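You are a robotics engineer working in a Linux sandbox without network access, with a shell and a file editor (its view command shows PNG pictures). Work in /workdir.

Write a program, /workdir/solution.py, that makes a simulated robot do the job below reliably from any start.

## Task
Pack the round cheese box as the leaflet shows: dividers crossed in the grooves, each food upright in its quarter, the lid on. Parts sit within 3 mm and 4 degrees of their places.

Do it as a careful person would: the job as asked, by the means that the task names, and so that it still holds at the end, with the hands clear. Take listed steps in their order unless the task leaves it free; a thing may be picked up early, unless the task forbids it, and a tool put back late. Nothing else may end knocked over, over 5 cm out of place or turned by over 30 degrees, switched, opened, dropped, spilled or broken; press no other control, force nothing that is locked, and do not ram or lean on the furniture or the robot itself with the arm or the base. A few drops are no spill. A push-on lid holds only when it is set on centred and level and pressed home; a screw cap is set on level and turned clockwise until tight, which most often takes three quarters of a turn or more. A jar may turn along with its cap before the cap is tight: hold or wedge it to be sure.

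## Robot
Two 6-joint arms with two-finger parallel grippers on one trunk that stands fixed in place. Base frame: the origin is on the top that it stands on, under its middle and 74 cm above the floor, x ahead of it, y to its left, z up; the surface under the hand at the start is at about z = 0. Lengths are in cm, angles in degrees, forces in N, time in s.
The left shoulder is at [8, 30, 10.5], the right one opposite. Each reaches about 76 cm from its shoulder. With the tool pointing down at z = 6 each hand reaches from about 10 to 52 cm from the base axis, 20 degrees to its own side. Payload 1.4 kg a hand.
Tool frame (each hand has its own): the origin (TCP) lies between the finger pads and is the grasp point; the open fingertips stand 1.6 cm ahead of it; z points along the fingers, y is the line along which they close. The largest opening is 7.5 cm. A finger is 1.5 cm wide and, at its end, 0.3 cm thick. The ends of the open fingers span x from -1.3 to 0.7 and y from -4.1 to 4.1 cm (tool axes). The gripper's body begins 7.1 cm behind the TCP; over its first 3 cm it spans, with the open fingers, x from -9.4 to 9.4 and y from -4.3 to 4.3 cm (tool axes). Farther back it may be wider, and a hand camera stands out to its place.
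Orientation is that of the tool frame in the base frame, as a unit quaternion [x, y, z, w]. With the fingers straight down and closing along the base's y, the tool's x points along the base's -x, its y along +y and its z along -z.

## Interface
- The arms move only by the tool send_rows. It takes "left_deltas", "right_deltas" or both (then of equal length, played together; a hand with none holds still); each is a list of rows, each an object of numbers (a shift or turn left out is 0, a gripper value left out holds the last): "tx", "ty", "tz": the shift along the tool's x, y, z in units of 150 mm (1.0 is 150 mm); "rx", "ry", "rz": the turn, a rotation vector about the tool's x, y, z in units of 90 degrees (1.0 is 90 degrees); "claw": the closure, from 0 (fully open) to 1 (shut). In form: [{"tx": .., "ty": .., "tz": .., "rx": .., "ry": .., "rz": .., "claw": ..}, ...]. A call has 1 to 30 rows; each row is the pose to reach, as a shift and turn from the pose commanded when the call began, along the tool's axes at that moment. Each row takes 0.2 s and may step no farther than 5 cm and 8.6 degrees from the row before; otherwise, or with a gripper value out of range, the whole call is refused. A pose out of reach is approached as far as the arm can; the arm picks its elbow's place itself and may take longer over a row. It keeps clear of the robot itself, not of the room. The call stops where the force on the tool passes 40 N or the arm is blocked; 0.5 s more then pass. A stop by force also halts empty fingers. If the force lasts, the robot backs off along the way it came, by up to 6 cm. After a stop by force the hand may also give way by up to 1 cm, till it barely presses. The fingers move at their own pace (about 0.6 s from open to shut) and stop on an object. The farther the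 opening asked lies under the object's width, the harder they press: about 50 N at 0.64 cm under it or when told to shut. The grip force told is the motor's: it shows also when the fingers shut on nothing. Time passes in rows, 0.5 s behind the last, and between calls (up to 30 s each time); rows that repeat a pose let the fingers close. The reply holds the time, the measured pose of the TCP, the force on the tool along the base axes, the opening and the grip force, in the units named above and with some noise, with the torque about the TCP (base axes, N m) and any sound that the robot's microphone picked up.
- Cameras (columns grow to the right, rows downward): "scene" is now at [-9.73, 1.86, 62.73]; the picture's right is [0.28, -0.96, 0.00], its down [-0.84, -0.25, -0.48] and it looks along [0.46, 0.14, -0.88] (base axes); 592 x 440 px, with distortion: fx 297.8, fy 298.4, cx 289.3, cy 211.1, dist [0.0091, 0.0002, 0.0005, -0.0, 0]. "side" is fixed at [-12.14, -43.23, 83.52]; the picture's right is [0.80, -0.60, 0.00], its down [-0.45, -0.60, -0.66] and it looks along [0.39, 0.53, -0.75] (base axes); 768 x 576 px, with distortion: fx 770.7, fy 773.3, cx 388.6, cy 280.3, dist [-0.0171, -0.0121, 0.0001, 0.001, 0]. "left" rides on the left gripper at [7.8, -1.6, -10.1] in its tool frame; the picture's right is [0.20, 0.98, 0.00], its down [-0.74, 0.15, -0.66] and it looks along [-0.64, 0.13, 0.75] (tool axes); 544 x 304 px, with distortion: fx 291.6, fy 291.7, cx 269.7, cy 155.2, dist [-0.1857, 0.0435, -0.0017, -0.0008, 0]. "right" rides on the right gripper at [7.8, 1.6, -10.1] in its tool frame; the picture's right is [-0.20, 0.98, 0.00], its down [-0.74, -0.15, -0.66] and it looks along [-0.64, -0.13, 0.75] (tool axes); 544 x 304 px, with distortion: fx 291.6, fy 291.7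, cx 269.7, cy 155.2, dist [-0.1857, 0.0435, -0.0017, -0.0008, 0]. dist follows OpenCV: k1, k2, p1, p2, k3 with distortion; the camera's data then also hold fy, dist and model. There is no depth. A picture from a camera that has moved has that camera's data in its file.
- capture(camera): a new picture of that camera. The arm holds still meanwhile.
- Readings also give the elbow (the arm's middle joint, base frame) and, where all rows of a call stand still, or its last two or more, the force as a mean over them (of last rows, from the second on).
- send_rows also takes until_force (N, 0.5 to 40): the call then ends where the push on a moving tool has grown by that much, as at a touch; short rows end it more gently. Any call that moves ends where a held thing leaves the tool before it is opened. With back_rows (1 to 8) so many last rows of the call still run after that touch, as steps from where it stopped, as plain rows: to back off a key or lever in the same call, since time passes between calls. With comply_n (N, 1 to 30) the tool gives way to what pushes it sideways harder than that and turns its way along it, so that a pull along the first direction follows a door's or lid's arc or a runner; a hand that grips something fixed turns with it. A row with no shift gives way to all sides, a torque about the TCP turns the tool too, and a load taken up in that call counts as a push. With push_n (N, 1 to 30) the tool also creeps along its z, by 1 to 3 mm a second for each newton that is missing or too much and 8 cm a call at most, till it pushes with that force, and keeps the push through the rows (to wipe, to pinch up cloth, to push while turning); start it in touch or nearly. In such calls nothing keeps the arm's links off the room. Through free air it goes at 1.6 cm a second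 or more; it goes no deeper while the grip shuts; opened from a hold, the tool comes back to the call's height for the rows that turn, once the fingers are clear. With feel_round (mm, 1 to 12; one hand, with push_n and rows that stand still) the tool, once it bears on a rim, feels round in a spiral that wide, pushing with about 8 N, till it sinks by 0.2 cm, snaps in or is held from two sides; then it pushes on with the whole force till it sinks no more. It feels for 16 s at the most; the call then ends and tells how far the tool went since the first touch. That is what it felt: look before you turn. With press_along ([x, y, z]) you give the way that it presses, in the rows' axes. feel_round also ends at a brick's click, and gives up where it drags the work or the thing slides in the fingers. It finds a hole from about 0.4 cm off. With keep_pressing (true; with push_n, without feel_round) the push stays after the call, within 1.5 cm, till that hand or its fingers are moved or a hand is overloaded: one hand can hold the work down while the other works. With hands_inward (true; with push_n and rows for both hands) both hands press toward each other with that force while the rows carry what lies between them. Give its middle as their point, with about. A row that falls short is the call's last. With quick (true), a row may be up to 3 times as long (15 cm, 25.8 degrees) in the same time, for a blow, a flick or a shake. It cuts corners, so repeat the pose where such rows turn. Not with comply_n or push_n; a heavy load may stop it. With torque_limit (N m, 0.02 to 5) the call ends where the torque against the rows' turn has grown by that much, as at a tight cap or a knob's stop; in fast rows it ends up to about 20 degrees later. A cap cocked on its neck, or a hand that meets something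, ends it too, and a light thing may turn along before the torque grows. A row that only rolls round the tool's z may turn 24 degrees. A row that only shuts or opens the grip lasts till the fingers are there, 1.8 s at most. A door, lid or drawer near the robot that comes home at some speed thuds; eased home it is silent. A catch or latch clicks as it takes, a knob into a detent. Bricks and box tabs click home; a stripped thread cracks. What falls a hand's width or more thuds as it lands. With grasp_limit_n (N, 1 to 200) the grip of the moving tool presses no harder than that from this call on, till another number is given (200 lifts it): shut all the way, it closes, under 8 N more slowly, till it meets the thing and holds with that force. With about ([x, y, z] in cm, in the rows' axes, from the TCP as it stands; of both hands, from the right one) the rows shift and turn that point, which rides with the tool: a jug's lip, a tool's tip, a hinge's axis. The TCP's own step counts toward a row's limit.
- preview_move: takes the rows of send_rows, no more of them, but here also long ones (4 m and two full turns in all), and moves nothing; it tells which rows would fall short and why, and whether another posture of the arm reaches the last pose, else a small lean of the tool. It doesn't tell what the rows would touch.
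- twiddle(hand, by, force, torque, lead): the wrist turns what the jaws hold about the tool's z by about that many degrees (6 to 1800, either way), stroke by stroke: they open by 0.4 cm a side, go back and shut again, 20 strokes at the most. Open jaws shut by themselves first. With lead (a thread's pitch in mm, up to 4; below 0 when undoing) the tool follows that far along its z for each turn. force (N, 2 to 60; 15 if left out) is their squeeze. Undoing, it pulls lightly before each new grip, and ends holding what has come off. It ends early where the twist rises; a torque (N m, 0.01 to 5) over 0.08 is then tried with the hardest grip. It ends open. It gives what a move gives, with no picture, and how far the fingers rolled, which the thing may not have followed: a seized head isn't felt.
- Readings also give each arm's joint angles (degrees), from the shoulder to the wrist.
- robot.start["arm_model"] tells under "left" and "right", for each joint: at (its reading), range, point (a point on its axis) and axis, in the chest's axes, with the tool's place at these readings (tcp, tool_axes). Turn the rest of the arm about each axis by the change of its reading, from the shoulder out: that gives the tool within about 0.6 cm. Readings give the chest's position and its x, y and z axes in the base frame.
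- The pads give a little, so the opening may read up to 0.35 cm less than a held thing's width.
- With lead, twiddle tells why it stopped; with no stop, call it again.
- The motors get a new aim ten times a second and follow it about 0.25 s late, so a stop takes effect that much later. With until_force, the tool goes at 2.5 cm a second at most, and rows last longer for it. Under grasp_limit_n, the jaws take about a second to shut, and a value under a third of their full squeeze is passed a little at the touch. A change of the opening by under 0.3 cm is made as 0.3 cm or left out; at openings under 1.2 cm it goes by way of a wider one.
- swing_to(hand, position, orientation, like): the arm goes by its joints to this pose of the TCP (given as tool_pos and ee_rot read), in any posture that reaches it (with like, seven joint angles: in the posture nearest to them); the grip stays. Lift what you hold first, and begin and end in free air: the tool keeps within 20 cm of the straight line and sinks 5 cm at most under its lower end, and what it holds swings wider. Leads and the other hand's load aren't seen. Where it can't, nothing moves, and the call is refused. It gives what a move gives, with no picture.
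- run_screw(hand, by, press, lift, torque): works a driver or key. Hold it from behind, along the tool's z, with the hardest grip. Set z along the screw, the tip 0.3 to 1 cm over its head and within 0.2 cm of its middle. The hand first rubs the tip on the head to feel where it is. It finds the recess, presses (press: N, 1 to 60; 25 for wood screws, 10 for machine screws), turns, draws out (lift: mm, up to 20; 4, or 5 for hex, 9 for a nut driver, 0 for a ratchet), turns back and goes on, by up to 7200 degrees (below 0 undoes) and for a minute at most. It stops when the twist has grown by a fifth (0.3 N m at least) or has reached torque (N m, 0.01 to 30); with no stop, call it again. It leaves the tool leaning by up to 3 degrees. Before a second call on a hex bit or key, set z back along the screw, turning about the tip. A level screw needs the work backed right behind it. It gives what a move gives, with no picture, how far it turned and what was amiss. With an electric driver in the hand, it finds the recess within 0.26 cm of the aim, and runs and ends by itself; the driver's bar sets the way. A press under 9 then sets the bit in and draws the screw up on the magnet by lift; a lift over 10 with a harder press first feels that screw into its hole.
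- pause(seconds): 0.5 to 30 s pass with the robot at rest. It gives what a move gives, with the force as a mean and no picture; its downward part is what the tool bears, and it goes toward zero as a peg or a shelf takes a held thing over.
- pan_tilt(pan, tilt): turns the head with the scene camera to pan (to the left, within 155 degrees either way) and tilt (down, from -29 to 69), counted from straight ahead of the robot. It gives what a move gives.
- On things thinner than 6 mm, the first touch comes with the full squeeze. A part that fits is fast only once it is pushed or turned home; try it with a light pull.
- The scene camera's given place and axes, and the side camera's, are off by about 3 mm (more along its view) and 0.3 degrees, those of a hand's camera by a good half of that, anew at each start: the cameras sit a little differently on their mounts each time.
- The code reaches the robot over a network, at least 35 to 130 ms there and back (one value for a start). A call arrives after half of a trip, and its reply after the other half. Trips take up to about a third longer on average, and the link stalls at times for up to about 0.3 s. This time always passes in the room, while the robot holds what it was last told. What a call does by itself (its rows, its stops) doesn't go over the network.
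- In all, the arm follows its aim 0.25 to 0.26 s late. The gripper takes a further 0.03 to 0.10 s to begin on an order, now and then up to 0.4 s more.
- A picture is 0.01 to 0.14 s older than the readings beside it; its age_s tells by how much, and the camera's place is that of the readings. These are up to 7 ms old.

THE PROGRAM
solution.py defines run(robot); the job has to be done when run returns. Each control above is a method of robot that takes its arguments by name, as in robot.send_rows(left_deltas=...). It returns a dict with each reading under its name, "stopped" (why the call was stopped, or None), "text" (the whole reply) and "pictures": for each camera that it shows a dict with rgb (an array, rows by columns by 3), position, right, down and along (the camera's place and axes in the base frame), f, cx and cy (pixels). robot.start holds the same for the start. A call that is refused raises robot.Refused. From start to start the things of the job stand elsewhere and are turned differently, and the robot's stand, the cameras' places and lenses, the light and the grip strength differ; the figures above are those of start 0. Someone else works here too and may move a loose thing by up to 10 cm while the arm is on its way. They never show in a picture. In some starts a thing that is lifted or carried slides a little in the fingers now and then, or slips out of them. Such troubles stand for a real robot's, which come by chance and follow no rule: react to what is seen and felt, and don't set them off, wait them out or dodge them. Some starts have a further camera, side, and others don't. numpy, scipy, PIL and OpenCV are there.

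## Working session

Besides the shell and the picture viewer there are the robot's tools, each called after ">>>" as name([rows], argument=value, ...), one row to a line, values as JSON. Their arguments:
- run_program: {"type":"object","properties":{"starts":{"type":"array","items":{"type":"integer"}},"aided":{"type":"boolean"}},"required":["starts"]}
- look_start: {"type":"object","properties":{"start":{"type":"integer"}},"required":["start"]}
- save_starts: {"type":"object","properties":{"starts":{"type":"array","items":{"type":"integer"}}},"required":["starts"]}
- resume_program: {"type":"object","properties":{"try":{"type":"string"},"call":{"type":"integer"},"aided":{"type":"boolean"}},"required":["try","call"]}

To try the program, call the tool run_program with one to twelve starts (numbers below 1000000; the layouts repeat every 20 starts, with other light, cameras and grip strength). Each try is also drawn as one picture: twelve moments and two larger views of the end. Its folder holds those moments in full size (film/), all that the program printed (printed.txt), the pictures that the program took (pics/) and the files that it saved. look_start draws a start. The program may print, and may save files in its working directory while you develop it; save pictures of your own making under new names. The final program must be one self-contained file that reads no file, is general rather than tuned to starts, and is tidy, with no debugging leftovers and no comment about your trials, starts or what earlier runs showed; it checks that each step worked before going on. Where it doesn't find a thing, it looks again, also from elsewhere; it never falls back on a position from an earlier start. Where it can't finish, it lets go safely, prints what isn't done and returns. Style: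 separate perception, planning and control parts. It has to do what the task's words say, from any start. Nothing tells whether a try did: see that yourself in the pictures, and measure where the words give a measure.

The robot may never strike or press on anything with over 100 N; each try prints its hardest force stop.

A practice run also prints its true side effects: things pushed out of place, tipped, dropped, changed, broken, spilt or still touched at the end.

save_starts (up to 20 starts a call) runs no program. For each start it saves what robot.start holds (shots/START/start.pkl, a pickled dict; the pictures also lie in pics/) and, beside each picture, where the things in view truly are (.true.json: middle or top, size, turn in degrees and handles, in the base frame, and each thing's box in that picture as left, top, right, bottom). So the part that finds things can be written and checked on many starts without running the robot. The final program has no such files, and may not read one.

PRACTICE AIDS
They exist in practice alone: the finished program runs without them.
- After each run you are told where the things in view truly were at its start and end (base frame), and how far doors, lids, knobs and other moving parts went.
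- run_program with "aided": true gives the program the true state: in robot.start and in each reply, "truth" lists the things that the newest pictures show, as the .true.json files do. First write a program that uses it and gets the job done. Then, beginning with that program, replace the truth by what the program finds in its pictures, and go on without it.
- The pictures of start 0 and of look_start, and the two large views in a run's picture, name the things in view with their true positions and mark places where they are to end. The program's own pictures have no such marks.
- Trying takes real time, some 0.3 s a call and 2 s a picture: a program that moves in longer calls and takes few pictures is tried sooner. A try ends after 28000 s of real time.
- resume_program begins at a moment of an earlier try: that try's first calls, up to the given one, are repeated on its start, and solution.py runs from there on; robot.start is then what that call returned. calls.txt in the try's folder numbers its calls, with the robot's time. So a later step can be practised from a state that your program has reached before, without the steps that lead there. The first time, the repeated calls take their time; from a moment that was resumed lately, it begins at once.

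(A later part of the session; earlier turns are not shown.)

```bash
cd /workdir; sed -n 1,330p src/p2_perception.py
```

```text
# ======================================================================================
# Perception: finding a shape in one picture
# ======================================================================================

TONE_MIX = np.array([[0.3, 1, 0], [0.55, -1, 1], [0.15, 0, -1]], np.float32)
GAMMA = 2.4

Fit = namedtuple("Fit", "pose information pull edges_seen edges_found colour")


class View:
    """One picture, with its lens and a mask of the pixels that the robot itself doesn't cover."""

    def __init__(self, camera, picture):
        self.camera, self.read_pose = camera, read_camera(picture)
        self.pose = self.read_pose  # until the belief has corrected it
        self.focal = np.array([picture["f"], picture.get("fy", picture["f"])])
        self.centre = np.array([picture["cx"], picture["cy"]])
        self.distortion = picture.get("dist", np.zeros(5))
        rgb = picture["rgb"].astype(np.float32)
        self.light = cv2.GaussianBlur(((rgb + 14) / 128) ** GAMMA, (0, 0), 0.6)
        tone = np.log(cv2.GaussianBlur(rgb, (0, 0), 0.6) + 20) @ TONE_MIX
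        wood = tone[::4, ::4][(tone[::4, ::4] > (4.2, 0.1, 0.2)).all(-1)]
        self.tone = tone - (np.median(wood, 0) if len(wood) > 200 else np.float32((5.0, 0.2, 0.3)))
        self.burnt = cv2.blur((rgb[..., [1, 0, 1]] > 246).astype(np.float32), (3, 3))
        self.free = np.zeros(rgb.shape[:2], np.uint8)
        self.free[2:-2, 2:-2] = 1

    def project(self, T, points):
        q = apply(T, points)
        depth = np.maximum(q[..., 2], 0.5)
        x, y = q[..., 0] / depth, q[..., 1] / depth
        k1, k2, p1, p2, k3 = self.distortion
        r2 = np.minimum(x * x + y * y, 4)
        k = 1 + r2 * (k1 + r2 * (k2 + r2 * k3))
        return np.stack([x * k + 2 * p1 * x * y + p2 * (r2 + 2 * x * x),
                         y * k + p1 * (r2 + 2 * y * y) + 2 * p2 * x * y], -1) * self.focal + self.centre

    @staticmethod
    def sample(image, pixels, mode=cv2.INTER_LINEAR):
        flat = pixels.reshape(-1, 2).astype(np.float32)
        rows = np.resize(flat, (len(flat) // 1024 + 1, 1024, 2))
        values = cv2.remap(image, rows, None, mode).reshape((-1,) + image.shape[2:])
        return values[:len(flat)].reshape(pixels.shape[:-1] + image.shape[2:])

    def shows(self, pixels):
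        return self.sample(self.free, pixels, cv2.INTER_NEAREST) > 0

    def hide(self, T, points, margin=4):
        """Mask the convex hull of the points, if they lie before the camera."""
        if apply(T, points)[:, 2].min() > 0.5:
            hull = cv2.convexHull(np.round(self.project(T, points)).astype(np.int32))
            cv2.fillConvexPoly(self.free, hull, 0)
            cv2.polylines(self.free, [hull], True, 0, 2 * margin)

    def normals(self, T, edges):
        """Where the edges lie in the picture, and the unit vectors across them."""
        pixels = self.project(T, edges[:, :3])
        along = self.project(T, edges[:, :3] + 0.01 * edges[:, 3:6]) - pixels
        across = self.project(T, edges[:, :3] + 0.01 * edges[:, 6:9]) - pixels
        normal = unit(along[..., ::-1] * (-1, 1))
        return pixels, normal * np.where(dot(normal, across) < 0, -1, 1)[..., None]


def edge_strength(step, change):
    return np.where(change.any(-1), dot(step, change), np.linalg.norm(step, axis=-1))


def mean_seen(values, seen, unseen=0.25):
    """The mean over the last axis, drawn towards a middling value where little is seen."""
    weights = np.where(seen, 1, 0.35)
    return (np.where(seen, values, unseen) * weights).sum(-1) / np.maximum(weights.sum(-1), 1e-6)


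def edge_score(view, T, edges, span, clear=True):
    pixels, normal = view.normals(T, edges)
    step = view.sample(view.tone, pixels + span * normal) - view.sample(view.tone, pixels - span * normal)
    return mean_seen(np.clip(edge_strength(step, edges[:, 9:]) / 0.2, -0.5, 1), view.shows(pixels) & clear)


def colour_match(view, T, patches):
    pixels = view.project(T, patches[:, :3])
    off = (view.sample(view.tone, pixels) - patches[:, 3:6]) / patches[:, 6:]
    off = np.where((off < 0) & (view.sample(view.burnt, pixels) > 0.3), 0, off)
    return np.exp(-dot(off, off) / 4), view.shows(pixels)


def thinned(rows, count):
    return rows[::max(1, round(len(rows) / count))]


def match_edges(view, T, edges, reach):
    """Look across each edge for the nearest clear step of tone; gives pixels, normals and weights."""
    pixels, normal = view.normals(T, edges)
    offsets = np.arange(-reach - 1.5, reach + 1.6, 0.5)
    line = pixels[:, None] + offsets[:, None] * normal[:, None]
    light = sum(view.sample(view.light, line + k * normal[:, None, ::-1] * (-1, 1)) for k in (-1.2, 0, 1.2))
    profile = light / (light.mean(1, keepdims=True) + 1e-4) @ TONE_MIX / GAMMA
    strength = edge_strength(profile[:, 4:] - profile[:, :-4], edges[:, None, 9:])
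    before, at, after, offsets = strength[:, :-2], strength[:, 1:-1], strength[:, 2:], offsets[3:-3]
    peaks = (at >= before) & (at > after) & view.shows(line[:, 3:-3])
    appeal = peaks * np.sqrt(np.maximum(at, 0)) * np.exp(-0.5 * (offsets / reach) ** 2)
    best = np.arange(len(edges)), appeal.argmax(1)
    shift = offsets[best[1]] + 0.25 * (before - after)[best] / np.minimum((before - 2 * at + after)[best], -1e-6)
    weight = np.clip((at[best] - 0.025) / 0.08, 0, 1) * (appeal[best] > 0)
    return pixels + (shift * (weight > 0))[:, None] * normal, normal, weight


class Search:
    """Finds a thing near its expected pose in the camera's frame.

    spread is the covariance of that pose, as a twist in the thing's frame. unblocked tells
    which of some points in that frame no other thing hides.
    """

    def __init__(self, view, thing, expected, spread, unblocked):
        self.view, self.thing, self.unblocked = view, thing, unblocked
        self.expected, self.spread, self.root = expected, spread, np.linalg.cholesky(spread)
        points = thing.edges(invert(expected)[:3, 3])[:, :3]
        pixels = view.project(self.pose_at(np.vstack([np.zeros(6), self.root.T])), points)
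        self.in_view = view.shows(pixels[0])
        self.in_view[self.in_view] = unblocked(points[self.in_view])
        self.blur = np.sqrt(np.median(((pixels[1:] - pixels[0]) ** 2).sum((0, 2))))  # in pixels

    def pose_at(self, x):
        return self.expected @ twist(x)

    def model(self, T):
        eye = invert(T)[:3, 3]
        return [rows[self.unblocked(rows[:, :3])] for rows in (self.thing.edges(eye), self.thing.patches(eye))]

    def rough(self, random):
        """A likely twist, by sampling ever closer round the best poses so far."""
        edges, patches = self.model(self.expected)
        edges, root, blur = thinned(edges, 90), self.root, self.blur
        best, step = np.zeros((1, 6)), 1.4
        while step * blur > 2.5:
            draws = best[random.integers(len(best), size=700)] + step * random.standard_normal((700, 6))
            draws = np.vstack([best, draws])
            T = self.pose_at(draws @ root.T)
            score = (edge_score(self.view, T, edges, np.clip(step * blur / 5, 1.5, 4))
                     + 0.6 * mean_seen(*colour_match(self.view, T, patches)) - 0.004 * dot(draws, draws))
            best, step = draws[np.argsort(-score)[:12]], step * 0.45
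        return root @ best[0]

    def refine(self, x):
        """Fit the edges robustly, starting from the twist x."""
        view, prior = self.view, np.linalg.inv(self.spread)
        for reach in (5, 4, 3, 2, 2):
            edges, patches = self.model(self.pose_at(x))
            edges = edges[view.shows(view.project(self.pose_at(x), edges[:, :3]))]
            if len(edges) < 12:
                return None
            target, normal, weight = match_edges(view, self.pose_at(x), edges, reach)
            nudged = self.pose_at(x) @ twist(np.vstack([np.zeros(6), 1e-3 * np.eye(6)]))
            offsets = dot(view.project(nudged, edges[:, :3]) - target, normal)
            residual, J, step = offsets[0], (offsets[1:] - offsets[0]).T / 1e-3, np.zeros(6)
            for scale in np.geomspace(reach, max(0.6, reach / 5), 8):
                weighted = J.T * weight / (1 + ((residual + J @ step) / scale) ** 2) ** 2 / max(1, scale) ** 2
                step = -np.linalg.solve(weighted @ J + prior, weighted @ residual + prior @ x)
            x, residual = untwist(twist(x) @ twist(step)), residual + J @ step
        match, seen = colour_match(view, self.pose_at(x), patches)
        return Fit(self.pose_at(x), weighted @ J, -weighted @ residual, len(edges),
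                   np.mean(np.minimum(2 * weight, 1) * (np.abs(residual) < 1)),
                   match[seen].mean() if seen.sum() > 2 else np.nan)

    def run(self, random, least_share=0.3):
        """The best fit, or None if too little of the thing is in view to judge."""
        if self.in_view.sum() < 16 or self.in_view.mean() < least_share:
            return None
        unmoved = self.refine(np.zeros(6))
        moved = [self.refine(x) for x in (self.rough(random), self.rough(random)) if x.any()]
        return max(filter(None, [unmoved, *moved]), default=None,
                   key=lambda fit: fit_merit(fit) + 0.04 * (fit is unmoved))


def fit_merit(fit):
    return fit.edges_found + 0.5 * np.nan_to_num(fit.colour, nan=0.4)


def is_sound(fit):
    return fit is not None and fit.edges_found > 0.45 and not fit.colour < 0.3


def scan(view, thing, posture, spots, count):
    """The likeliest of the spots for the thing to rest on, as level poses."""
    world, eye = invert(view.pose), view.pose[:3, 3]
    spots = spots[view.shows(view.project(world, spots + Z))]
    if not len(spots):
        return []
    away = pose(about(Z, heading(spots - eye) - 90), spots)
    typical_eye = np.median(apply(invert(away), eye[None]), 0)
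    shortlist = []
    for turn in pose(about(Z, np.array(posture.yaws))):
        model_eye = apply(invert(turn @ posture.pose), typical_eye)[0]
        T = world @ away @ turn @ posture.pose
        colour = mean_seen(*colour_match(view, T, thing.patches(model_eye)), unseen=0.1)
        keep = np.argsort(-colour)[:3000 // len(posture.yaws)]
        edges = thinned(thing.edges(model_eye), 80)
        span = max(1.6, 0.25 * view.focal[0] / np.linalg.norm(typical_eye))
        shortlist.append((away[keep] @ turn, colour[keep] + edge_score(view, T[keep], edges, span)))
    T, scores = map(np.concatenate, zip(*shortlist))
    T, found = T[np.argsort(-scores)], []
    while len(T) and len(found) < count:
        found.append(T[0])
        apart = np.linalg.norm(T[:, :3, 3] - T[0, :3, 3], axis=1) > 2.5
        T = T[apart | (T[:, :3, 0] @ T[0, :3, 0] < 0.5)]
    return found


def find_table_end(view):
    """The y at which the table ends on the right, where a wall may stand."""
    x, y = np.meshgrid(np.arange(20, 56, 2), np.arange(-43, -75, -0.5), indexing="ij")
    pixels = view.project(invert(view.pose), np.stack([x, y, 0 * x], -1))
    wood = (np.abs(view.sample(view.tone, pixels)[..., 1:]) < (0.07, 0.12)).all(-1) & view.shows(pixels)
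    return np.percentile(np.where(wood, y, y.max()).min(1), 15)


def find_trays(view):
    """The trays on the table, and their bare spots as rows of x, y and free radius."""
    cell = 0.5
    x, y = np.meshgrid(np.arange(0, 60, cell), np.arange(-50, 80, cell), indexing="ij")
    pixels = view.project(invert(view.pose), np.stack([x, y, 0 * x + Tray.rim_height], -1))
    tone = view.sample(view.tone, pixels)
    blue = ((tone[..., 1] < -0.15) & (tone[..., 2] < -0.2) & view.shows(pixels)).astype(np.uint8)
    count, labels = cv2.connectedComponents(cv2.morphologyEx(blue, cv2.MORPH_OPEN, np.ones((2, 2), np.uint8)))
    trays = [Tray(np.c_[x[labels == k], y[labels == k]]) for k in range(1, count) if (labels == k).sum() > 240]
    room = cv2.distanceTransform(blue, cv2.DIST_L2, 5) * cell
    return trays, np.stack([x, y, room], -1)[room > 0]


# ======================================================================================
# Perception: the belief about where everything truly is
# ======================================================================================

FREE = np.inf
NUDGED = np.array([0.5, 0.5, 0, 0, 0, 2])        # how far a resting thing may have been pushed, in level axes
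WEDGED = np.array([0.03, 0.03, 0.3, 1, 1, 0.2])  # how far a divider or the lid may stand proud of its seat
SLIPPED = np.array([0.2, 0, 0.6, 0, 5, 0])       # how far a held thing may have slid, in the tool's axes


class Belief:
    """An extended Kalman filter over the things' poses and the errors of the arms and cameras.

    The arms' readings are off by degrees, so each picture of a thing also calibrates the arm
    that took it. A thing's pose is kept relative to its carrier: the table (None), the box or
    a hand. Methods that take x work on a stack of states, which gives their derivatives.
    """

    PLAY = np.array([0.08, 0.08, 0.1, 0.15, 0.25, 0.25])  # joint errors that change as the arm moves

    def __init__(self, start, linkages):
        self.linkages = linkages
        self.mean, self.cov, self.slots = np.zeros(0), np.zeros((0, 0)), {}
        self.carrier, self.anchor, self.lost, self.dropped = {}, {}, set(), set()
        self.trays, self.racks = [], []
        self.table_end = find_table_end(View("right", start["pictures"]["right"]))
        self.reading = {hand: read_tool(start, hand) for hand in HANDS}
        self.opening = {hand: start[hand + "_grip_width"] for hand in HANDS}
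        self.head = read_camera(start["pictures"]["scene"])
        self.reset("scene", [0.3, 0.3, 0.5, 0.3, 0.3, 0.3])
        for hand in HANDS:
            self.reset((hand, "offset"), [1, 1, 1.2, 2, 3, 3.5])
            self.reset((hand, "flex"), [0.01, 0.1, 0.15, 0.4, 0.6, 0.3], [0, 0.1, 0.2, 0.6, 1, 0.5])
            self.reset((hand, "play"), self.PLAY)
            self.reset((hand, "shift"), [1, 1, 1])
            self.reset((hand, "mount"), [0.17, 0.17, 0.2, 0.2, 0.2, 0.2])

    @contextmanager
    def supposing(self):
        """Whatever is changed within this block is undone at its end."""
        saved = {name: copy(value) for name, value in vars(self).items()}
        yield
        vars(self).update(saved)

    def reset(self, key, sigma, mean=0.0):
        if key not in self.slots:
            self.slots[key] = slice(len(self.mean), len(self.mean) + len(sigma))
            self.mean, self.cov = np.pad(self.mean, (0, len(sigma))), np.pad(self.cov, (0, len(sigma)))
        slot = self.slots[key]
        self.mean[slot], self.cov[slot], self.cov[:, slot] = mean, 0, 0
        self.loosen(key, sigma)

    def loosen(self, key, sigma):
        self.cov[self.slots[key], self.slots[key]] += np.diag(np.square(sigma))

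    def spread(self, thing, sigma):
        """As a covariance in the thing's frame, errors given in the axes of its hand, or else in level axes."""
        T = self.place(thing)
        if self.carrier[thing] in HANDS:
            frame = invert(T) @ self.tool(self.carrier[thing])
        else:
            frame = invert(T) @ pose(p=thing.middle(T))
        root = untwist(frame @ twist(1e-3 * np.diag(sigma)) @ invert(frame)) / 1e-3
        return root.T @ root

    def unsettle(self, thing, sigma):
        self.cov[self.slots[thing], self.slots[thing]] += self.spread(thing, sigma)

    def value(self, key, x):
        return (self.mean if x is None else x)[..., self.slots[key]]

    def note_reading(self, hand, reading):
        step = untwist(invert(self.reading[hand]) @ reading)
        kept = np.exp(-(np.linalg.norm(step[:3]) + np.linalg.norm(step[3:]) / 3) / 12)
        slot = self.slots[hand, "play"]
        self.mean[slot] *= kept
        self.cov[slot] *= kept
        self.cov[:, slot] *= kept
        self.loosen((hand, "play"), self.PLAY * np.sqrt(1 - kept ** 2))
        self.reading[hand] = reading

    def tool(self, hand, x=None, reading=None):
        """The true pose of the tool."""
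        T = self.reading[hand] if reading is None else reading
        errors = (self.value((hand, "offset"), x) + self.value((hand, "play"), x)
                  + self.value((hand, "flex"), x) * self.linkages[hand].gravity(T))
        return pose(p=self.value((hand, "shift"), x)) @ self.linkages[hand].turned(T, errors)

    def reading_for(self, hand, target, rounds=4):
        """What the arm reads when its tool truly is at the target."""
        reading = target
        for _ in range(rounds):
            reading = reading @ invert(self.tool(hand, reading=reading)) @ target
        return reading

    def camera(self, name, x=None):
        if name == "scene":
            return self.head @ twist(self.value("scene", x))
        return self.tool(name, x) @ self.linkages[name].mount @ twist(self.value((name, "mount"), x))
```

```bash
cd /workdir; sed -n 330,650p src/p2_perception.py
```

```text
        return self.tool(name, x) @ self.linkages[name].mount @ twist(self.value((name, "mount"), x))

    def place(self, item, x=None):
        """The true pose of the table (None), a hand or a thing."""
        if item is None:
            return np.eye(4)
        if item in HANDS:
            return self.tool(item, x)
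        return self.place(self.carrier[item], x) @ self.anchor[item] @ twist(self.value(item, x))

    def middle(self, thing):
        return thing.middle(self.place(thing))

    def relative(self, item, to, x=None):
        return invert(self.place(to, x)) @ self.place(item, x)

    def things(self):
        """The things whose places are known."""
        return [thing for thing, carrier in self.carrier.items() if not {thing, carrier} & self.lost]

    def load(self, hand):
        return next((thing for thing in self.things() if self.carrier[thing] == hand), None)

    def distance(self, points, ignore=()):
        """From the points to the nearest thing, or to the table."""
        return np.minimum.reduce([points[..., 2] + 0.3] + [thing.distance(apply(invert(self.place(thing)), points))
                                                           for thing in self.things() if thing not in ignore])

    def put(self, thing, T, sigma, carrier=None):
        """Begin anew with the thing at the pose T on its carrier."""
        self.anchor[thing], self.carrier[thing] = T, carrier
        self.reset(thing, sigma)
        self.lost.discard(thing)

    def forget(self, thing):
        """The thing, and so what it carries, has to be searched for."""
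        if self.carrier.get(thing) in HANDS:
            self.hand_over(thing, None)
            self.dropped.add(thing)
        self.lost.add(thing)

    def swap(self, a, b):
        for table in (self.slots, self.anchor, self.carrier):
            table[a], table[b] = table[b], table[a]

    def hand_over(self, thing, carrier, sigma=np.zeros(6), turn=np.eye(4)):
        """The thing moves with the carrier from now on; its frame is turned and then trusted to sigma."""
        anchor, J = self.linearise(lambda x: self.relative(thing, carrier, x) @ turn)
        change = np.eye(len(self.mean))
        change[self.slots[thing]] = J
        self.cov = change @ self.cov @ change.T
        self.carrier[thing], self.anchor[thing], self.mean[self.slots[thing]] = carrier, anchor, 0
        self.unsettle(thing, sigma)

    def linearise(self, function):
        T = function(self.mean + np.vstack([0 * self.mean, 1e-4 * np.eye(len(self.mean))]))
        return T[0], untwist(invert(T[0]) @ T[1:]).T / 1e-4

    def fuse(self, function, measured, information, pull=np.zeros(6), noise=np.zeros((6, 6))):
        """Take in a measurement of the pose function(x), given in information form."""
        before = self.mean
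        for _ in range(3):
            T, J = self.linearise(lambda x: invert(measured) @ function(x))
            error = untwist(T) + J @ (before - self.mean)
            gain = self.cov @ J.T @ np.linalg.inv(np.eye(6) + information @ (J @ self.cov @ J.T + noise))
            self.mean = before + gain @ (pull - information @ error)
        self.cov = self.cov - gain @ information @ J @ self.cov
        self.cov = (self.cov + self.cov.T) / 2

    def constrain(self, thing, to, measured, sigma, frame=np.eye(4)):
        """Take in that a frame on the thing has this pose relative to a carrier; sigma may be infinite."""
        self.fuse(lambda x: self.relative(thing, to, x) @ frame, measured, np.diag(np.array(sigma, float) ** -2))


class Vision:
    """Takes pictures and feeds what they show into the belief."""

    def __init__(self, robot, belief):
        self.robot, self.belief = robot, belief
        self.random = np.random.default_rng(0)
        self.bare = np.zeros((0, 3))
        self.mistaken = []  # things, each with a point at which it only seemed to be

    def capture(self, camera):
        return self.view(camera, self.robot.capture(camera=camera)["pictures"][camera])

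    def overview(self):
        """A picture from the head, from which the trays are mapped."""
        view = self.capture("scene")
        self.belief.trays, self.bare = find_trays(view)
        return view

    def spots(self, thing):
        """Where the thing may rest: on the table and its trays or, after a fall, on top of the box."""
        x, y = grid(np.arange(6, 58, 0.6), np.arange(-42, 72, 0.6))
        spots = np.c_[x, y, 0 * x + TRAY_FLOOR / 2]
        for box in self.belief.carrier:
            if isinstance(box, Box) and thing in self.belief.dropped:
                over = np.linalg.norm(spots - self.belief.place(box)[:3, 3], axis=1) < box.radius
                spots = np.vstack([spots, spots[over] + box.rib_top * Z])
        return spots

    def bare_spots(self, part):
        """Spots on the trays with room for the part to stand."""
        return self.bare[self.bare[:, 2] > part.radius + 0.8] * (1, 1, 0) + TRAY_FLOOR * Z

    def view(self, camera, picture):
        belief, view = self.belief, View(camera, picture)
        if camera in HANDS:
            belief.note_reading(camera, view.read_pose @ invert(belief.linkages[camera].mount))
        else:
            belief.head = view.read_pose
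        view.pose = belief.camera(camera)
        world = invert(view.pose)
        for hand in HANDS:
            T = world @ belief.tool(hand)
            for finger in finger_corners(FINGER[:, 0], belief.opening[hand]):
                for sections in zip(finger, finger[1:]):
                    view.hide(T, np.vstack(sections), 5 if hand == camera else 3)
            view.hide(T, PALM)
            centres, radii = belief.linkages[hand].balls(belief.tool(hand))
            shown = radii > (4 if hand == camera else 1)
            for centre, radius in zip(apply(world, centres)[shown], radii[shown]):
                view.hide(pose(p=centre), spokes(12) * radius * 0.9, 1)
        return view

    def unblocked(self, view, thing, T):
        """A test for points of the thing at the true pose T: does no other thing hide them?"""
        belief, eye = self.belief, view.pose[:3, 3]
        others = [(other, invert(belief.place(other))) for other in belief.things()
                  if other is not thing and not isinstance(other, Leaflet)]

        def test(points):
            clear = np.ones(len(points), bool)
            for other, frame in others:
                start, middle = apply(frame @ T, points), other.height / 2 * Z
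                sight, reach = apply(frame, eye[None]) - start, np.hypot(other.radius, other.height / 2)
                nearest = dot(middle - start, unit(sight))[:, None]
                close = np.linalg.norm(start + nearest * unit(sight) - middle, axis=1) < reach
                steps = np.clip(nearest + np.arange(-reach, reach, 0.3), 0.5, np.linalg.norm(sight, axis=1)[:, None])
                rays = start[close, None] + steps[close, :, None] * unit(sight)[close, None]
                clear[close] &= other.distance(rays).min(1) > 0.08
            return clear
        return test

    def noise(self, view, thing, T):
        """Covariance of a fit's error from small faults in the model and the lens, and from a grip's squash."""
        eye = invert(T)[:3, 3]
        distance = np.linalg.norm(eye)
        bias = 0.01 + 0.15 * distance / view.focal[0] + 0.03 * (self.belief.carrier[thing] in HANDS)
        noise = np.diag([1.5 * bias] * 3 + [np.degrees(bias / thing.radius)] * 3) ** 2
        noise[:3, :3] += np.outer(eye, eye) * (bias / thing.radius) ** 2
        return noise

    def search(self, view, thing, doubt=np.zeros(6)):
        belief = self.belief
        expected, J = belief.linearise(lambda x: invert(belief.camera(view.camera, x)) @ belief.place(thing, x))
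        spread = J @ belief.cov @ J.T + self.noise(view, thing, expected) + belief.spread(thing, doubt)
        return Search(view, thing, expected, spread, self.unblocked(view, thing, belief.place(thing)))

    def observe(self, view, thing, doubt=np.zeros(6)):
        """Update the belief from the picture. True: seen; False: not there; None: out of view.

        doubt is how far the thing may have shifted unnoticed; it counts only if the picture says so.
        """
        belief, search = self.belief, self.search(view, thing, doubt)
        if belief.carrier[thing] in HANDS:
            fit = search.run(self.random, 0)
        else:
            in_passing = not doubt.any() and search.blur > 5
            fit = search.run(self.random, 0.75 if in_passing else min(0.3, search.blur / 40))
        if fit is None:
            return None
        off = untwist(invert(search.expected) @ fit.pose)

        def surprise(spread):
            return off @ np.linalg.solve(np.eye(6) + fit.information @ spread, fit.information @ off)

        if not is_sound(fit) or surprise(search.spread) > 40:
            return False
        if surprise(search.spread - belief.spread(thing, doubt)) > surprise(search.spread) + 10:
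            belief.unsettle(thing, doubt)
        belief.fuse(lambda x: invert(belief.camera(view.camera, x)) @ belief.place(thing, x),
                    fit.pose, fit.information, fit.pull, self.noise(view, thing, fit.pose))
        view.pose = belief.camera(view.camera)
        return True

    def ground(self, thing, T):
        """The height of what the thing at the pose T rests on, and how well that is known."""
        inset = max((tray.inset(thing.middle(T)[None])[0] for tray in self.belief.trays), default=0)
        if inset < -1 or not isinstance(thing, Part):
            return 0, 0.02
        return (TRAY_FLOOR, 0.03) if inset > 1 else (TRAY_FLOOR / 2, TRAY_FLOOR / 2)

    def assume(self, thing, T):
        """Believe that the thing stands level on the ground, at about the pose T."""
        belief, (z, z_sigma) = self.belief, self.ground(thing, T)
        yaw, yaw_sigma = heading(T[:, 0]), 4 if thing.symmetry else 0.01
        if isinstance(thing, Box):
            yaw = heading(belief.place(thing)[:, 0]) if thing in belief.carrier else -90
        belief.put(thing, pose(about(Z, yaw), (*T[:2, 3], z)), [0.6, 0.6, z_sigma, 0.1, 0.1, yaw_sigma])

    def discover(self, view, thing):
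        """Look for the thing standing wherever no known thing does; False if it isn't there."""
        belief, options = self.belief, []
        for T in scan(view, thing, thing.postures()[0], self.spots(thing), 5):
            if belief.distance(thing.middle(T)[None], [thing])[0] > 0.3 * thing.height:
                with belief.supposing():
                    self.assume(thing, T)
                    fit = self.search(view, thing).run(self.random)
                if is_sound(fit):
                    options.append(fit)
        if options:
            self.assume(thing, view.pose @ max(options, key=fit_merit).pose)
            if not self.observe(view, thing, NUDGED / 10):
                belief.forget(thing)
        return thing in belief.things()

    def agreement(self, views, part, T, moves, blur):
        """How well the pictures, and the room that there is, agree with the part being at T after each of the moves."""
        scores = []
        for view in views:
            seen_at, unblocked = invert(view.pose) @ T, self.unblocked(view, part, T)
            eye = invert(seen_at)[:3, 3]
            edges, patches = thinned(part.edges(eye), 50), part.patches(eye)
            span = np.clip(blur * view.focal[0] / np.linalg.norm(eye), 1.5, 8)
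            match, seen = colour_match(view, seen_at @ moves, patches)
            scores.append(edge_score(view, seen_at @ moves, edges, span, unblocked(edges[:, :3]))
                          + mean_seen(match, seen & unblocked(patches[:, :3])))
        room = self.belief.distance(apply(T @ moves, part.hull()), [part]).min(-1)
        return np.mean(scores, 0) + 0.5 * np.minimum(room + 0.1, 0)

    def odds(self, part, T):
        """What speaks for a place besides the pictures. A part that has toppled points away from where it was."""
        way = (part.middle(T) - self.belief.middle(part)) * (1, 1, 0)
        errors = sum(other is part and np.linalg.norm(point - part.middle(T)) < 3 for other, point in self.mistaken)
        return 0.03 * dot(unit(way) + Z, T[:3, 2]) - 0.008 * np.linalg.norm(way) - 0.25 * errors

    def without_twins(self, view, part):
        """The view, with the known parts of this kind masked."""
        view = copy(view)
        view.free = view.free.copy()
        for other in self.belief.things():
            if type(other) is type(part) and other is not part:
                view.hide(invert(view.pose) @ self.belief.place(other), other.hull(), 1)
        return view

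    def try_out(self, view, part, T):
        """Believe that the part is at about T, and test that in the picture."""
        if isinstance(part, Food) and tilt_of(T) < 8 and T[2, 3] < 1:
            self.assume(part, T)
        else:
            self.belief.put(part, T, 0.3 * part.wobble())
        return self.observe(view, part, NUDGED / 10)

    def locate(self, views, part, spots):
        """Look near the spots for a part that may lie or lean in any way; False if the last picture denies it."""
        middle, last = pose(p=part.height / 2 * Z), views[-1]
        views = [self.without_twins(view, part) for view in views]
        options = [(0, T @ posture.pose) for view in views for posture in part.postures()
                   for T in scan(view, part, posture, spots, max(2, 6 // len(views)))]
        for step, kept in ((0.0, 16), (1.0, 12), (0.7, 8), (0.5, 6), (0.35, 4), (0.22, 3), (0.14, 2), (0.08, 1)):
            for k, (_, T) in enumerate(options):
                draws = np.vstack([np.zeros(6), self.random.standard_normal((250 if step else 0, 6))])
                moves = middle @ twist(step * draws * part.wobble()) @ invert(middle)
                scores = self.agreement(views, part, T, moves, step / 2 or 0.6)
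                options[k] = scores.max() + self.odds(part, T), T @ moves[scores.argmax()]
            options = sorted(options, key=lambda option: -option[0])[:kept]
        for _, T in options:
            with self.belief.supposing():
                seen = self.try_out(last, part, T)
            if seen:
                self.try_out(last, part, T)
                return True
        return False

    def notch_height(self, view, divider):
        """Positive if the picture shows a gap in the divider's upper half, negative for the lower."""
        T = invert(view.pose) @ self.belief.place(divider)
        x, z = np.meshgrid(np.r_[-1.4, 1.4, np.arange(-0.4, 0.5, 0.1)], (0.6, 1.1, 1.6, 2.8, 3.3, 3.8))
        pixels = view.project(T, np.stack([x, 0 * x, z], -1))
        tone = view.sample(view.tone, pixels)
        gap = np.linalg.norm(tone[:, 2:] - tone[:, :2].mean(1, keepdims=True), axis=-1)
        squareness = abs(unit(invert(T)[:3, 3])[1]) * view.shows(pixels).all()
        return (gap[3:].mean(0).max() - gap[:3].mean(0).max()) * squareness

    def tell_dividers_apart(self, view, up, down):
        if self.notch_height(view, up) < self.notch_height(view, down):
            self.belief.swap(up, down)

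    def find_notch(self, views, divider):
        """Turn a divider's frame end over end, if its notch is on the other edge."""
        if (sum(self.notch_height(view, divider) for view in views) > 0) != divider.notch_up:
            self.belief.hand_over(divider, None, turn=pose(about(Y, 180), divider.height * Z))

    def lay_flat(self, divider):
        """A divider that seems to lie nearly flat on the ground does so."""
        T = self.belief.place(divider)
        z, z_sigma = self.ground(divider, T)
        if apply(T, divider.hull())[:, 2].max() < z + divider.width + 0.5:
            face = pose(about(Z, heading(T[:, 0])) @ about(X, 90 * np.sign(T[2, 1])), T[:3, 3])
            face[2, 3] = z + divider.width / 2
            self.belief.constrain(divider, None, face, [FREE, z_sigma, FREE, 0.2, FREE, 0.1])

    def find_grooves(self, view, box):
        """Turn the box's frame, by less than 45 degrees, so that its x runs through a pair of grooves."""
        belief = self.belief
        T = invert(view.pose) @ belief.place(box)
        options = []
        for yaw in np.arange(-45, 45, 0.5):
            turned = T @ pose(about(Z, yaw))
            edges = box.groove_edges(invert(turned)[:3, 3])
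            pixels, normal = view.normals(turned, edges)
            step = view.sample(view.tone, pixels + 1.5 * normal) - view.sample(view.tone, pixels - 1.5 * normal)
            options.append(((np.clip(edge_strength(step, edges[:, 9:]), -0.3, 0.3) * view.shows(pixels)).sum(), yaw))
        support, yaw = max(options)
        if support > np.median(options, 0)[0] + 4:
            belief.hand_over(box, None, [0.05, 0.05, 0, 0, 0, 1], pose(about(Z, yaw)))
            box.grooves_known = True
```

```bash
cd /workdir; cat src/p3_planning.py src/p4_control.py
```

```text
# ======================================================================================
# Planning
# ======================================================================================

HEADROOM = 1.4     # of a hand over the things
SAG = 1.4          # by which what it carries may slide down
JOINT_MARGIN = 4
TUCKED = np.array([-30, 85, 80, 0])  # the middle four joints of an arm that is drawn in and up
STEEPEST_GRIP = 55  # from the vertical
STAND_OFF = 7  # from which one hand comes in to take a part from the other
LET_GO = 1.4   # by which that other then opens
SHOVE = 3.3    # how far a divider is pushed along when it lies too close to something

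Grasp = namedtuple("Grasp", "hand grip turn kind score")  # kind is the Grips that grip is one of


def other_hand(hand):
    return HANDS[hand == HANDS[0]]


def mast_distance(points):
    """The head's mast stands at the origin and leans back."""
    return np.minimum(drum_distance(points, 7.0, 0, 11),
                      drum_distance(points + np.multiply.outer(points[..., 2], 0.1 * X), 4.0, 0, 70))


def lowest(thing, T):
    return apply(T, thing.hull())[..., 2].min()


def blend(count):
    """Fractions of a move, easing in and out; the largest step is about 1.5 / count."""
    s = np.arange(1, count + 1) / count
    return s * s * (3 - 2 * s)


def straight(start, end, step):
    """Poses along a straight line, no more than step apart."""
    move = untwist(invert(start) @ end)
    count = int(1.5 * max(np.linalg.norm(move[:3]) / step, np.linalg.norm(move[3:]) / 4)) + 1
    return start @ twist(np.outer(blend(count), move))


class Planner:
    """Chooses poses and routes for the hands, from the belief."""

    def __init__(self, belief):
        self.belief, self.linkages = belief, belief.linkages
        self.random = np.random.default_rng(0)
        self.variety = 0.0  # how freely it departs from the best choice, which may have failed before

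    def rest_pose(self, hand):
        """Out of the other arm's way and of the head's view, without swinging out to the right."""
        yaw, reach, height, pitch = (108, 40, 15, 20) if hand == "left" else (0, 24, 30, 50)
        return tool_pose(self.linkages[hand].base + reach * level(yaw) + height * Z, yaw, pitch)

    def nearest_hand(self, point):
        return min(HANDS, key=lambda hand: np.linalg.norm(point - self.linkages[hand].base))

    def free_height(self, laden=False):
        """The height above which nothing is in the way."""
        belief = self.belief
        tops = [apply(belief.place(thing), thing.hull())[:, 2].max() for thing in belief.things()
                if isinstance(thing, Part) and belief.carrier[thing] not in HANDS]
        return max([Box.height, *tops]) + HEADROOM + SAG * laden

    def distance(self, points, ignore=()):
        belief = self.belief
        return np.minimum.reduce([belief.distance(points, ignore), mast_distance(points),
                                  points[..., 1] - belief.table_end - 2,
                                  *(fixture.distance(points) for fixture in belief.trays + belief.racks)])

    def arm_gap(self, hand, T, other_pose, fingers=finger_edges(MAX_OPENING)[::9]):
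        return ball_gap(*self.linkages[hand].balls(T, fingers),
                        *self.linkages[other_hand(hand)].balls(other_pose, fingers))

    def clearance(self, hand, T, opening, ignore=()):
        """The least gap from the arm, its foot left out, to the things that it doesn't hold."""
        centres, radii = self.linkages[hand].balls(T, finger_edges(opening))
        return (self.distance(centres[..., 1:, :], [*ignore, self.belief.load(hand)]) - radii[1:]).min(-1)

    def freedom(self, hand, T):
        """Positive where the arm can take the true pose T; 1 or more where it can with ease."""
        linkage, reading = self.linkages[hand], self.belief.reading_for(hand, T, rounds=1)
        return np.minimum((linkage.slack(reading) - JOINT_MARGIN) / 12, linkage.self_gap(reading) / 2)

    def strain(self, hand, T):
        """How far the wrist is turned from straight, where the arm is known best."""
        angles = self.linkages[hand].solve(T)[0]
        return np.abs(angles[..., 5]) / 300 + np.abs(angles[..., 4]) / 100

    def opening(self, hand, T, part, width):
        """How wide to open round the part at the tool pose T, sharing the room with its surroundings."""
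        plays = np.linspace(*part.play, 8)
        room = [min(play / 2, self.clearance(hand, T, width + play, [part]) + 0.05) for play in plays]
        return width + plays[np.argmax(room)]

    def rate(self, hand, part, place, grips, width):
        """How well the hand can grip or release the part at the place, in each of its turns; -inf if not."""
        T = place @ part.turns() @ grips[..., None, :, :]
        lifted = raised(T, Box.height + HEADROOM + SAG - lowest(part, place))
        freedom = np.minimum(self.freedom(hand, T), self.freedom(hand, lifted))
        score = np.full(freedom.shape, -np.inf)
        able = (freedom > 0) & (-T[..., 2, 2] > np.cos(np.radians(STEEPEST_GRIP)))
        if able.any():
            T = T[able]
            gap = self.clearance(hand, T, width + part.play[0], [part])
            shut = self.distance(apply(T, finger_edges(width + 0.1)[::3]), [part]).min(-1)
            apart = self.arm_gap(hand, T, self.rest_pose(other_hand(hand)))
            rating = (2 * np.minimum(gap / 0.5, 1) + 0.5 * np.minimum(gap, 1.5) + np.minimum(freedom[able], 1)
                      - self.strain(hand, T) + self.variety * self.random.random(len(T)))
            score[able] = np.where((np.minimum(gap, shut) > -0.1) & (apart > 2.5), rating, -np.inf)
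        return score

    def best_grasp(self, part, start, kinds, onward):
        """The best grip of these kinds with either hand, or None; onward(hand) rates what is to follow."""
        options = []
        for hand, grips in product(HANDS, kinds):
            scores = grips.merits[:, None] + self.rate(hand, part, start, grips.poses, grips.width) + onward(hand)
            k, turn = np.unravel_index(scores.argmax(), scores.shape)
            if np.isfinite(scores[k, turn]):
                options.append(Grasp(hand, grips.poses[k], part.turns()[turn], grips, scores[k, turn]))
        return max(options, default=None, key=lambda grasp: grasp.score)

    def grasp(self, part, start, goal):
        """The best way to take the part from the start to the goal with one grip, or None."""
        grips = part.grips()
        return self.best_grasp(part, start, [grips],
                               lambda hand: self.rate(hand, part, goal, grips.poses, grips.width).max(1)[:, None])

    def rescue(self, part, goal):
        """The best way to pick the part up at all, or None; rather with the hand that is far from the goal."""
        start, last = self.belief.place(part), self.nearest_hand(goal[:3, 3])
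        kinds = [part.grips(), *(part.rescue_grips() if tilt_of(start) > 30 else ())]
        return self.best_grasp(part, start, kinds, lambda hand: 1.5 * (hand != last))

    def shove(self, divider):
        """The touch from which to push a lying divider along, towards more room and easier reach; or None."""
        start = self.belief.place(divider)
        hulls = apply(start @ divider.turns() @ pose(p=-SHOVE * X), divider.hull())
        hulls[..., 2] = np.maximum(hulls[..., 2], 0.8)
        room = np.minimum(self.distance(hulls, [divider]), 1)
        reach = np.min([np.linalg.norm(hulls.mean(1) - self.linkages[hand].base, axis=1) for hand in HANDS], 0)
        prospects = 2 * room.min(1) + 2 * room.mean(1) - np.abs(reach - 30) / 5
        return self.best_grasp(divider, start, [divider.touches()], lambda hand: prospects)

    def turn_for(self, part, goal):
        """The best of its equal turns in which to bring the held part to the goal, or None."""
        hand = self.belief.carrier[part]
        scores = self.rate(hand, part, goal, self.belief.relative(hand, part), self.belief.opening[hand])
        return part.turns()[scores.argmax()] if np.isfinite(scores.max()) else None

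    def relay(self, part, goal, origin, spots):
        """Where to stand the held part for another grip to take it on: where it came from, or on a spot; or None."""
        ring = spots[:, None] + 2 * Z + np.vstack([spokes(12) * (part.radius + 1), spokes(6) * part.radius / 2])
        spots = spots[self.distance(ring, [part]).min(1) > 1.5]
        reach = np.max([np.linalg.norm(spots - self.linkages[hand].base, axis=1) for hand in HANDS], 0)
        places = list(pose(p=spots[np.argsort(reach)][:40:5]))
        if tilt_of(origin) < 1 and origin[2, 3] < Box.floor:
            places.insert(0, origin)
        return next((place for place in places
                     if self.turn_for(part, place) is not None and self.grasp(part, place, goal)), None)

    def hand_gap(self, hand, T, opening):
        """How far the hand keeps from the other one, shut or letting go, when it is at T in that one's tool frame."""
        other = other_hand(hand)
        gaps = [ball_gap(*self.linkages[hand].housing(T), *self.linkages[other].housing(np.eye(4))) - 2]
        for span in self.belief.opening[other] + np.array([0, LET_GO]):
            gaps += [finger_distance(apply(T, finger_edges(opening)), span).min(-1),
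                     finger_distance(apply(invert(T), finger_edges(span)), opening).min(-1)]
        return np.minimum.reduce(gaps)

    def meeting_room(self, giver, offers, takes):
        """Positive where the giver can hold its load out at the offer, and the other hand come in to the take."""
        taker, load = other_hand(giver), self.belief.load(giver)
        low = apply(offers @ self.belief.relative(load, giver), load.hull())[..., 2].min(-1)
        margins = [low - self.free_height(laden=True), self.arm_gap(taker, offers @ takes, offers, NO_POINTS) - 2.2]
        for hand, T in ((giver, offers), (taker, offers @ takes)):
            centres, radii = self.linkages[hand].balls(T)
            margins += [2 * self.freedom(hand, T) - 1, 2 * self.freedom(hand, T @ pose(p=-STAND_OFF * Z)) - 1,
                        (self.distance(centres[:, 1:], [load]) - radii[1:]).min(-1) - 2.2]
        return np.minimum.reduce(margins)

    def best_meeting(self, giver, takes, merits):
        """The best offer and the index of its take, by sampling ever closer round the best so far; or None."""
        count, random = 1500, self.random
        x, y, z, yaw, pitch, roll = random.uniform((20, -12, 11, -110, -20, -100), (44, 12, 24, 110, 70, 100), (count, 6)).T
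        spots = np.c_[x, y, z]
        offers = tool_pose(spots, heading(spots - self.linkages[giver].base) + yaw, pitch, roll)
        choice = random.integers(len(takes), size=count)
        for spread in (1, 0.8, 0.6, 0.45, 0.3, 0.2, 0):
            room = self.meeting_room(giver, offers, takes[choice])
            strain = self.strain(giver, offers) + self.strain(other_hand(giver), offers @ takes[choice])
            scores = 8 * np.minimum(room, 0.2) + np.minimum(room, 1.5) + merits[choice] - strain - offers[:, 2, 3] / 10
            best = np.argsort(-scores)[:60]
            offers, choice, room = offers[np.tile(best, 20)], choice[np.tile(best, 20)], room[best[0]]
            offers[60:] = offers[60:] @ twist(spread * random.normal(0, (3, 3, 3, 18, 18, 18), (1140, 6)))
            choice[700:] = random.integers(len(takes), size=500)
        return (offers[0], choice[0]) if room > 0 else None

    def meeting(self, part, goal):
        """Where to hold out the part, and the grasp with which the other hand takes it on towards the goal."""
        giver, turns = self.belief.carrier[part], part.turns()
        taker = other_hand(giver)
        for rescuing, grips in enumerate([part.grips(), *part.rescue_grips()]):
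            takes = self.belief.relative(part, giver) @ turns @ grips.poses[:, None]
            gap = self.hand_gap(taker, takes, grips.width + part.play[1])
            onward = self.rate(taker, part, goal, grips.poses, grips.width).max(1)
            if rescuing or part.stands:
                onward = np.maximum(onward, -2)
            merits = (grips.merits + onward)[:, None] + 2 * np.minimum(gap, 1.2)
            able = (gap > 0.3) & np.isfinite(merits)
            found = able.any() and self.best_meeting(giver, takes[able], merits[able])
            if found:
                k, turn = np.argwhere(able)[found[1]]
                return found[0], Grasp(taker, grips.poses[k], turns[turn], grips, merits[k, turn])
        raise Setback(f"the {part.name} can't be brought to its place")

    def viewpoint(self, hand, target, distance, turn, pitch):
        """A tool pose whose camera sees the target beside the fingers, as near to the wish as may be; or None.

        turn is the wished heading of the view, counted from that of the target from the arm's base.
        The other hand is left room to come down.
        """
        linkage = self.linkages[hand]
        yaw = heading(target - linkage.base) + turn
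        yaws, pitches, distances = grid(yaw + np.arange(-100.0, 101, 10), pitch + np.arange(-15.0, 21, 5),
                                        distance * np.array([0.9, 1, 1.12, 1.25, 1.4]))
        T = tool_pose((0, 0, 0), yaws, pitches)
        camera = T @ linkage.mount
        T[:, :3, 3] = target - camera[:, :3, 3] - distances[:, None] * (camera[:, :3, :3] @ unit(Z - 0.24 * Y))
        cost = (np.abs(yaws - yaw) / 40 + np.abs(pitches - pitch) / 20 + 4 * np.abs(distances / distance - 1)
                + self.variety * self.random.random(len(T)))
        able = (self.freedom(hand, T) > 0.4) & (T[:, 2, 3] > self.free_height() + TIP[2])
        T, cost = T[able], cost[able]
        links, sizes = linkage.links(T)
        share = np.linspace(0.1, 1, 7)
        sight = (T @ linkage.mount)[:, None, :3, 3] * (1 - share[:, None]) + np.outer(share, target)
        other_poses = raised(self.belief.tool(other_hand(hand)), np.array([[0], [-4], [-8]]))
        able = ((self.clearance(hand, T, MAX_OPENING) > 1.5) & (self.arm_gap(hand, T, other_poses).min(0) > 3.5)
                & (ball_gap(sight, share * distance / 4, links[:, Linkage.UPPER_ARM], sizes[Linkage.UPPER_ARM]) > 0))
        return T[able][cost[able].argmin()] if able.any() else None

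    def shortfall(self, hand, readings):
        """By how much a path keeps less room than it should; near its ends, it only has to gain room."""
        belief, linkage, load = self.belief, self.linkages[hand], self.belief.load(hand)
        T = belief.tool(hand, reading=readings)
        margins = [self.clearance(hand, T, belief.opening[hand]) - 1.2,
                   self.arm_gap(hand, T, belief.tool(other_hand(hand))) - 3,
                   (linkage.slack(readings) - JOINT_MARGIN) / 3, 2 * (linkage.self_gap(readings) - 0.5)]
        if load:
            hull = apply(T @ belief.relative(load, hand), load.hull())
            margins.append(self.distance(hull, [load]).min(-1) - 1.2 - SAG)
        gain = 0.1 * np.r_[0, np.linalg.norm(np.diff(T[:, :3, 3], axis=0), axis=1).cumsum()]
        return sum((np.minimum(np.minimum(m[0] + gain, m[-1] + gain[-1] - gain), 0) - m).max().clip(0) for m in margins)

    def route(self, hand, start, end, step):
        """Poses to command from the start to the end: the joints turn evenly, with the least detour that is clear."""
        linkage, samples = self.linkages[hand], np.linspace(0, 1, 31)
        turns = linkage.solve(end)[0] - linkage.solve(start)[0]
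        halfway = linkage.turned(start, turns / 2)
        sizes = np.r_[0, np.geomspace(1.5, 16, 60)][:, None]
        shifts = sizes * unit(self.random.standard_normal((len(sizes), 3)) + 1.5 * Z)
        angles = linkage.solve(halfway)[0]
        tucks = np.outer(np.linspace(0.3, 1.3, 6), np.r_[0, TUCKED - angles[1:5], 0])
        detours = np.vstack([linkage.solve(pose(p=shifts) @ halfway)[0] - angles, tucks])

        def path(s, detour):
            return linkage.turned(start, np.outer(s, turns) + np.outer(np.sin(np.pi * s), detour))

        least, best = 1.3, None
        for detour in detours:
            short = self.shortfall(hand, path(samples, detour))
            if short < least - 0.1:
                least, best = short, detour
            if least < 0.15:
                break
        if best is None:
            raise NoRoute(f"there is no clear route for the {hand} hand")
        T = path(samples, best)
        moves = np.linalg.norm(untwist(invert(T[:-1]) @ T[1:]).reshape(-1, 2, 3), axis=-1)
        return path(blend(int(1.5 * len(moves) * (moves / (step, 7)).max()) + 2), best)


# ======================================================================================
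# Control
# ======================================================================================

class Arm:
    """Moves one hand to true poses, by way of the belief's calibration."""

    STIFFNESS = 6    # N per cm
    LEAST_FELT = 16  # N; the joints' friction hides smaller forces
    MOST_LAG = 1.0   # degrees by which a joint trails its command in free air

    def __init__(self, robot, belief, planner, hand):
        self.robot, self.belief, self.planner, self.hand = robot, belief, planner, hand
        self.linkage = belief.linkages[hand]
        self.aim = belief.reading[hand]  # the pose last commanded
        self.trim = np.zeros(6)          # by how much the joints have trailed their command, beyond friction
        self.span = 0.0                  # the width of what it last closed on

    @property
    def pose(self):
        return self.belief.tool(self.hand)

    @property
    def opening(self):
        return self.belief.opening[self.hand]

    def joints(self, T=None):
        return self.linkage.solve(self.belief.reading[self.hand] if T is None else T)[0]

    def send(self, aims, opening=None, **options):
        """Command up to 30 poses; any stop but that at an awaited touch is a setback."""
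        rows = [dict(zip(("tx", "ty", "tz", "rx", "ry", "rz"), move.tolist()))
                for move in untwist(invert(self.aim) @ aims) / (15, 15, 15, 90, 90, 90)]
        if opening is not None:
            rows[0]["claw"] = float(np.clip(1 - opening / MAX_OPENING, 0, 1))
        try:
            reply = self.robot.send_rows(**{self.hand + "_deltas": rows}, **options)
        except self.robot.Refused as refusal:
            raise Setback(f"a move of the {self.hand} hand was refused: {refusal}") from None
        for hand in HANDS:
            self.belief.note_reading(hand, read_tool(reply, hand))
            self.belief.opening[hand] = reply[hand + "_grip_width"]
        reading, stopped = self.belief.reading[self.hand], reply["stopped"]
        if stopped and "as much as was asked" in stopped:
            move = untwist(invert(self.aim) @ aims[-1])
            progress = dot((invert(self.aim) @ reading)[:3, 3], unit(move[:3])) + 0.3
            self.aim = self.aim @ twist(move * progress / np.linalg.norm(move[:3]))
            return
        if stopped or "out of reach" in reply["text"]:
            self.aim = reading
            raise Setback(f"the {self.hand} hand was stopped: {stopped or 'out of reach'}")
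        self.aim = aims[-1]

    @staticmethod
    def drag(turns):
        """By how much friction keeps the joints behind their command after these turns."""
        return 0.25 * np.tanh(turns / 0.4)

    def aim_for(self, target):
        reading = self.belief.reading_for(self.hand, target)
        return self.linkage.turned(reading, self.trim + self.drag(self.joints(reading) - self.joints()))

    def follow(self, aims, **options):
        """Move through free air; what the arm then trails beyond its friction is made up for from now on."""
        before = self.joints()
        for part in np.array_split(np.concatenate([aims, aims[-1:]]), len(aims) // 30 + 1):
            self.send(part, **options)
        lag = self.joints(self.aim) - self.joints() - self.drag(self.joints() - before)
        self.trim = np.clip(0.7 * self.trim + 0.3 * lag, -1.5, 1.5)

    def catch_up(self):
        """After a stop the robot's command is only roughly known; in free air the readings tell it again."""
        lag = self.joints(self.aim) - self.joints()
        self.aim = self.linkage.turned(self.aim, np.clip(lag, -self.MOST_LAG, self.MOST_LAG) - lag)
        self.trim = np.clip(self.trim, -self.MOST_LAG, self.MOST_LAG)

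    def travel(self, target, **options):
        """Go a long way, round whatever is in between."""
        step = 2.6 if self.belief.load(self.hand) else 3.8
        self.follow(self.planner.route(self.hand, self.aim, self.aim_for(target), step), **options)
        self.catch_up()

    def slide(self, target, step=1.5, **options):
        """Go in a straight line."""
        self.follow(straight(self.aim, self.aim_for(target), step), **options)

    def miss(self, target):
        """How far it is from the target, in one figure; height matters less."""
        shift, turn = self.pose[:3, 3] - target[:3, 3], untwist(invert(self.pose) @ target)[3:]
        return max(np.linalg.norm(shift * (1, 1, 0.4)), np.linalg.norm(turn) / 8)

    def settle(self, target, tolerance):
        """Work the arm against its friction until it is at the target."""
        trim = self.trim
        for _ in range(7):
            if self.miss(target) < tolerance:
                return
            self.slide(target, 1.0)
        self.trim = trim

    def push(self, target, force):
        """Go straight to the target and so far below it that the soft arm bears on it with this force."""
        aim = self.aim_for(raised(target, -force / self.STIFFNESS))
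        self.send(straight(self.aim, aim, 0.5)[:30], until_force=max(force, self.LEAST_FELT))

    def rise(self, height):
        if height > 0.3:
            self.slide(raised(self.pose, height))
            self.catch_up()

    def back_off(self):
        """Open a little, and draw back along the fingers."""
        self.open(self.opening + LET_GO)
        self.slide(self.pose @ pose(p=-STAND_OFF * Z))

    def open(self, opening):
        self.send(np.array([self.aim] * 2), opening)

    def close(self, width, force):
        """Shut the fingers; tells whether they have come to rest on something of this width."""
        self.span = width
        try:
            self.send(np.array([self.aim] * 7), 0, grasp_limit_n=force)
            for _ in range(3):
                before = self.opening
                self.send(self.aim[None])
                if abs(self.opening - before) < 0.06:
                    break
        except Setback:
            return False
        return self.holds()

    def holds(self):
        return max(self.span - 0.6, 0.15) < self.opening < self.span + 0.3
```

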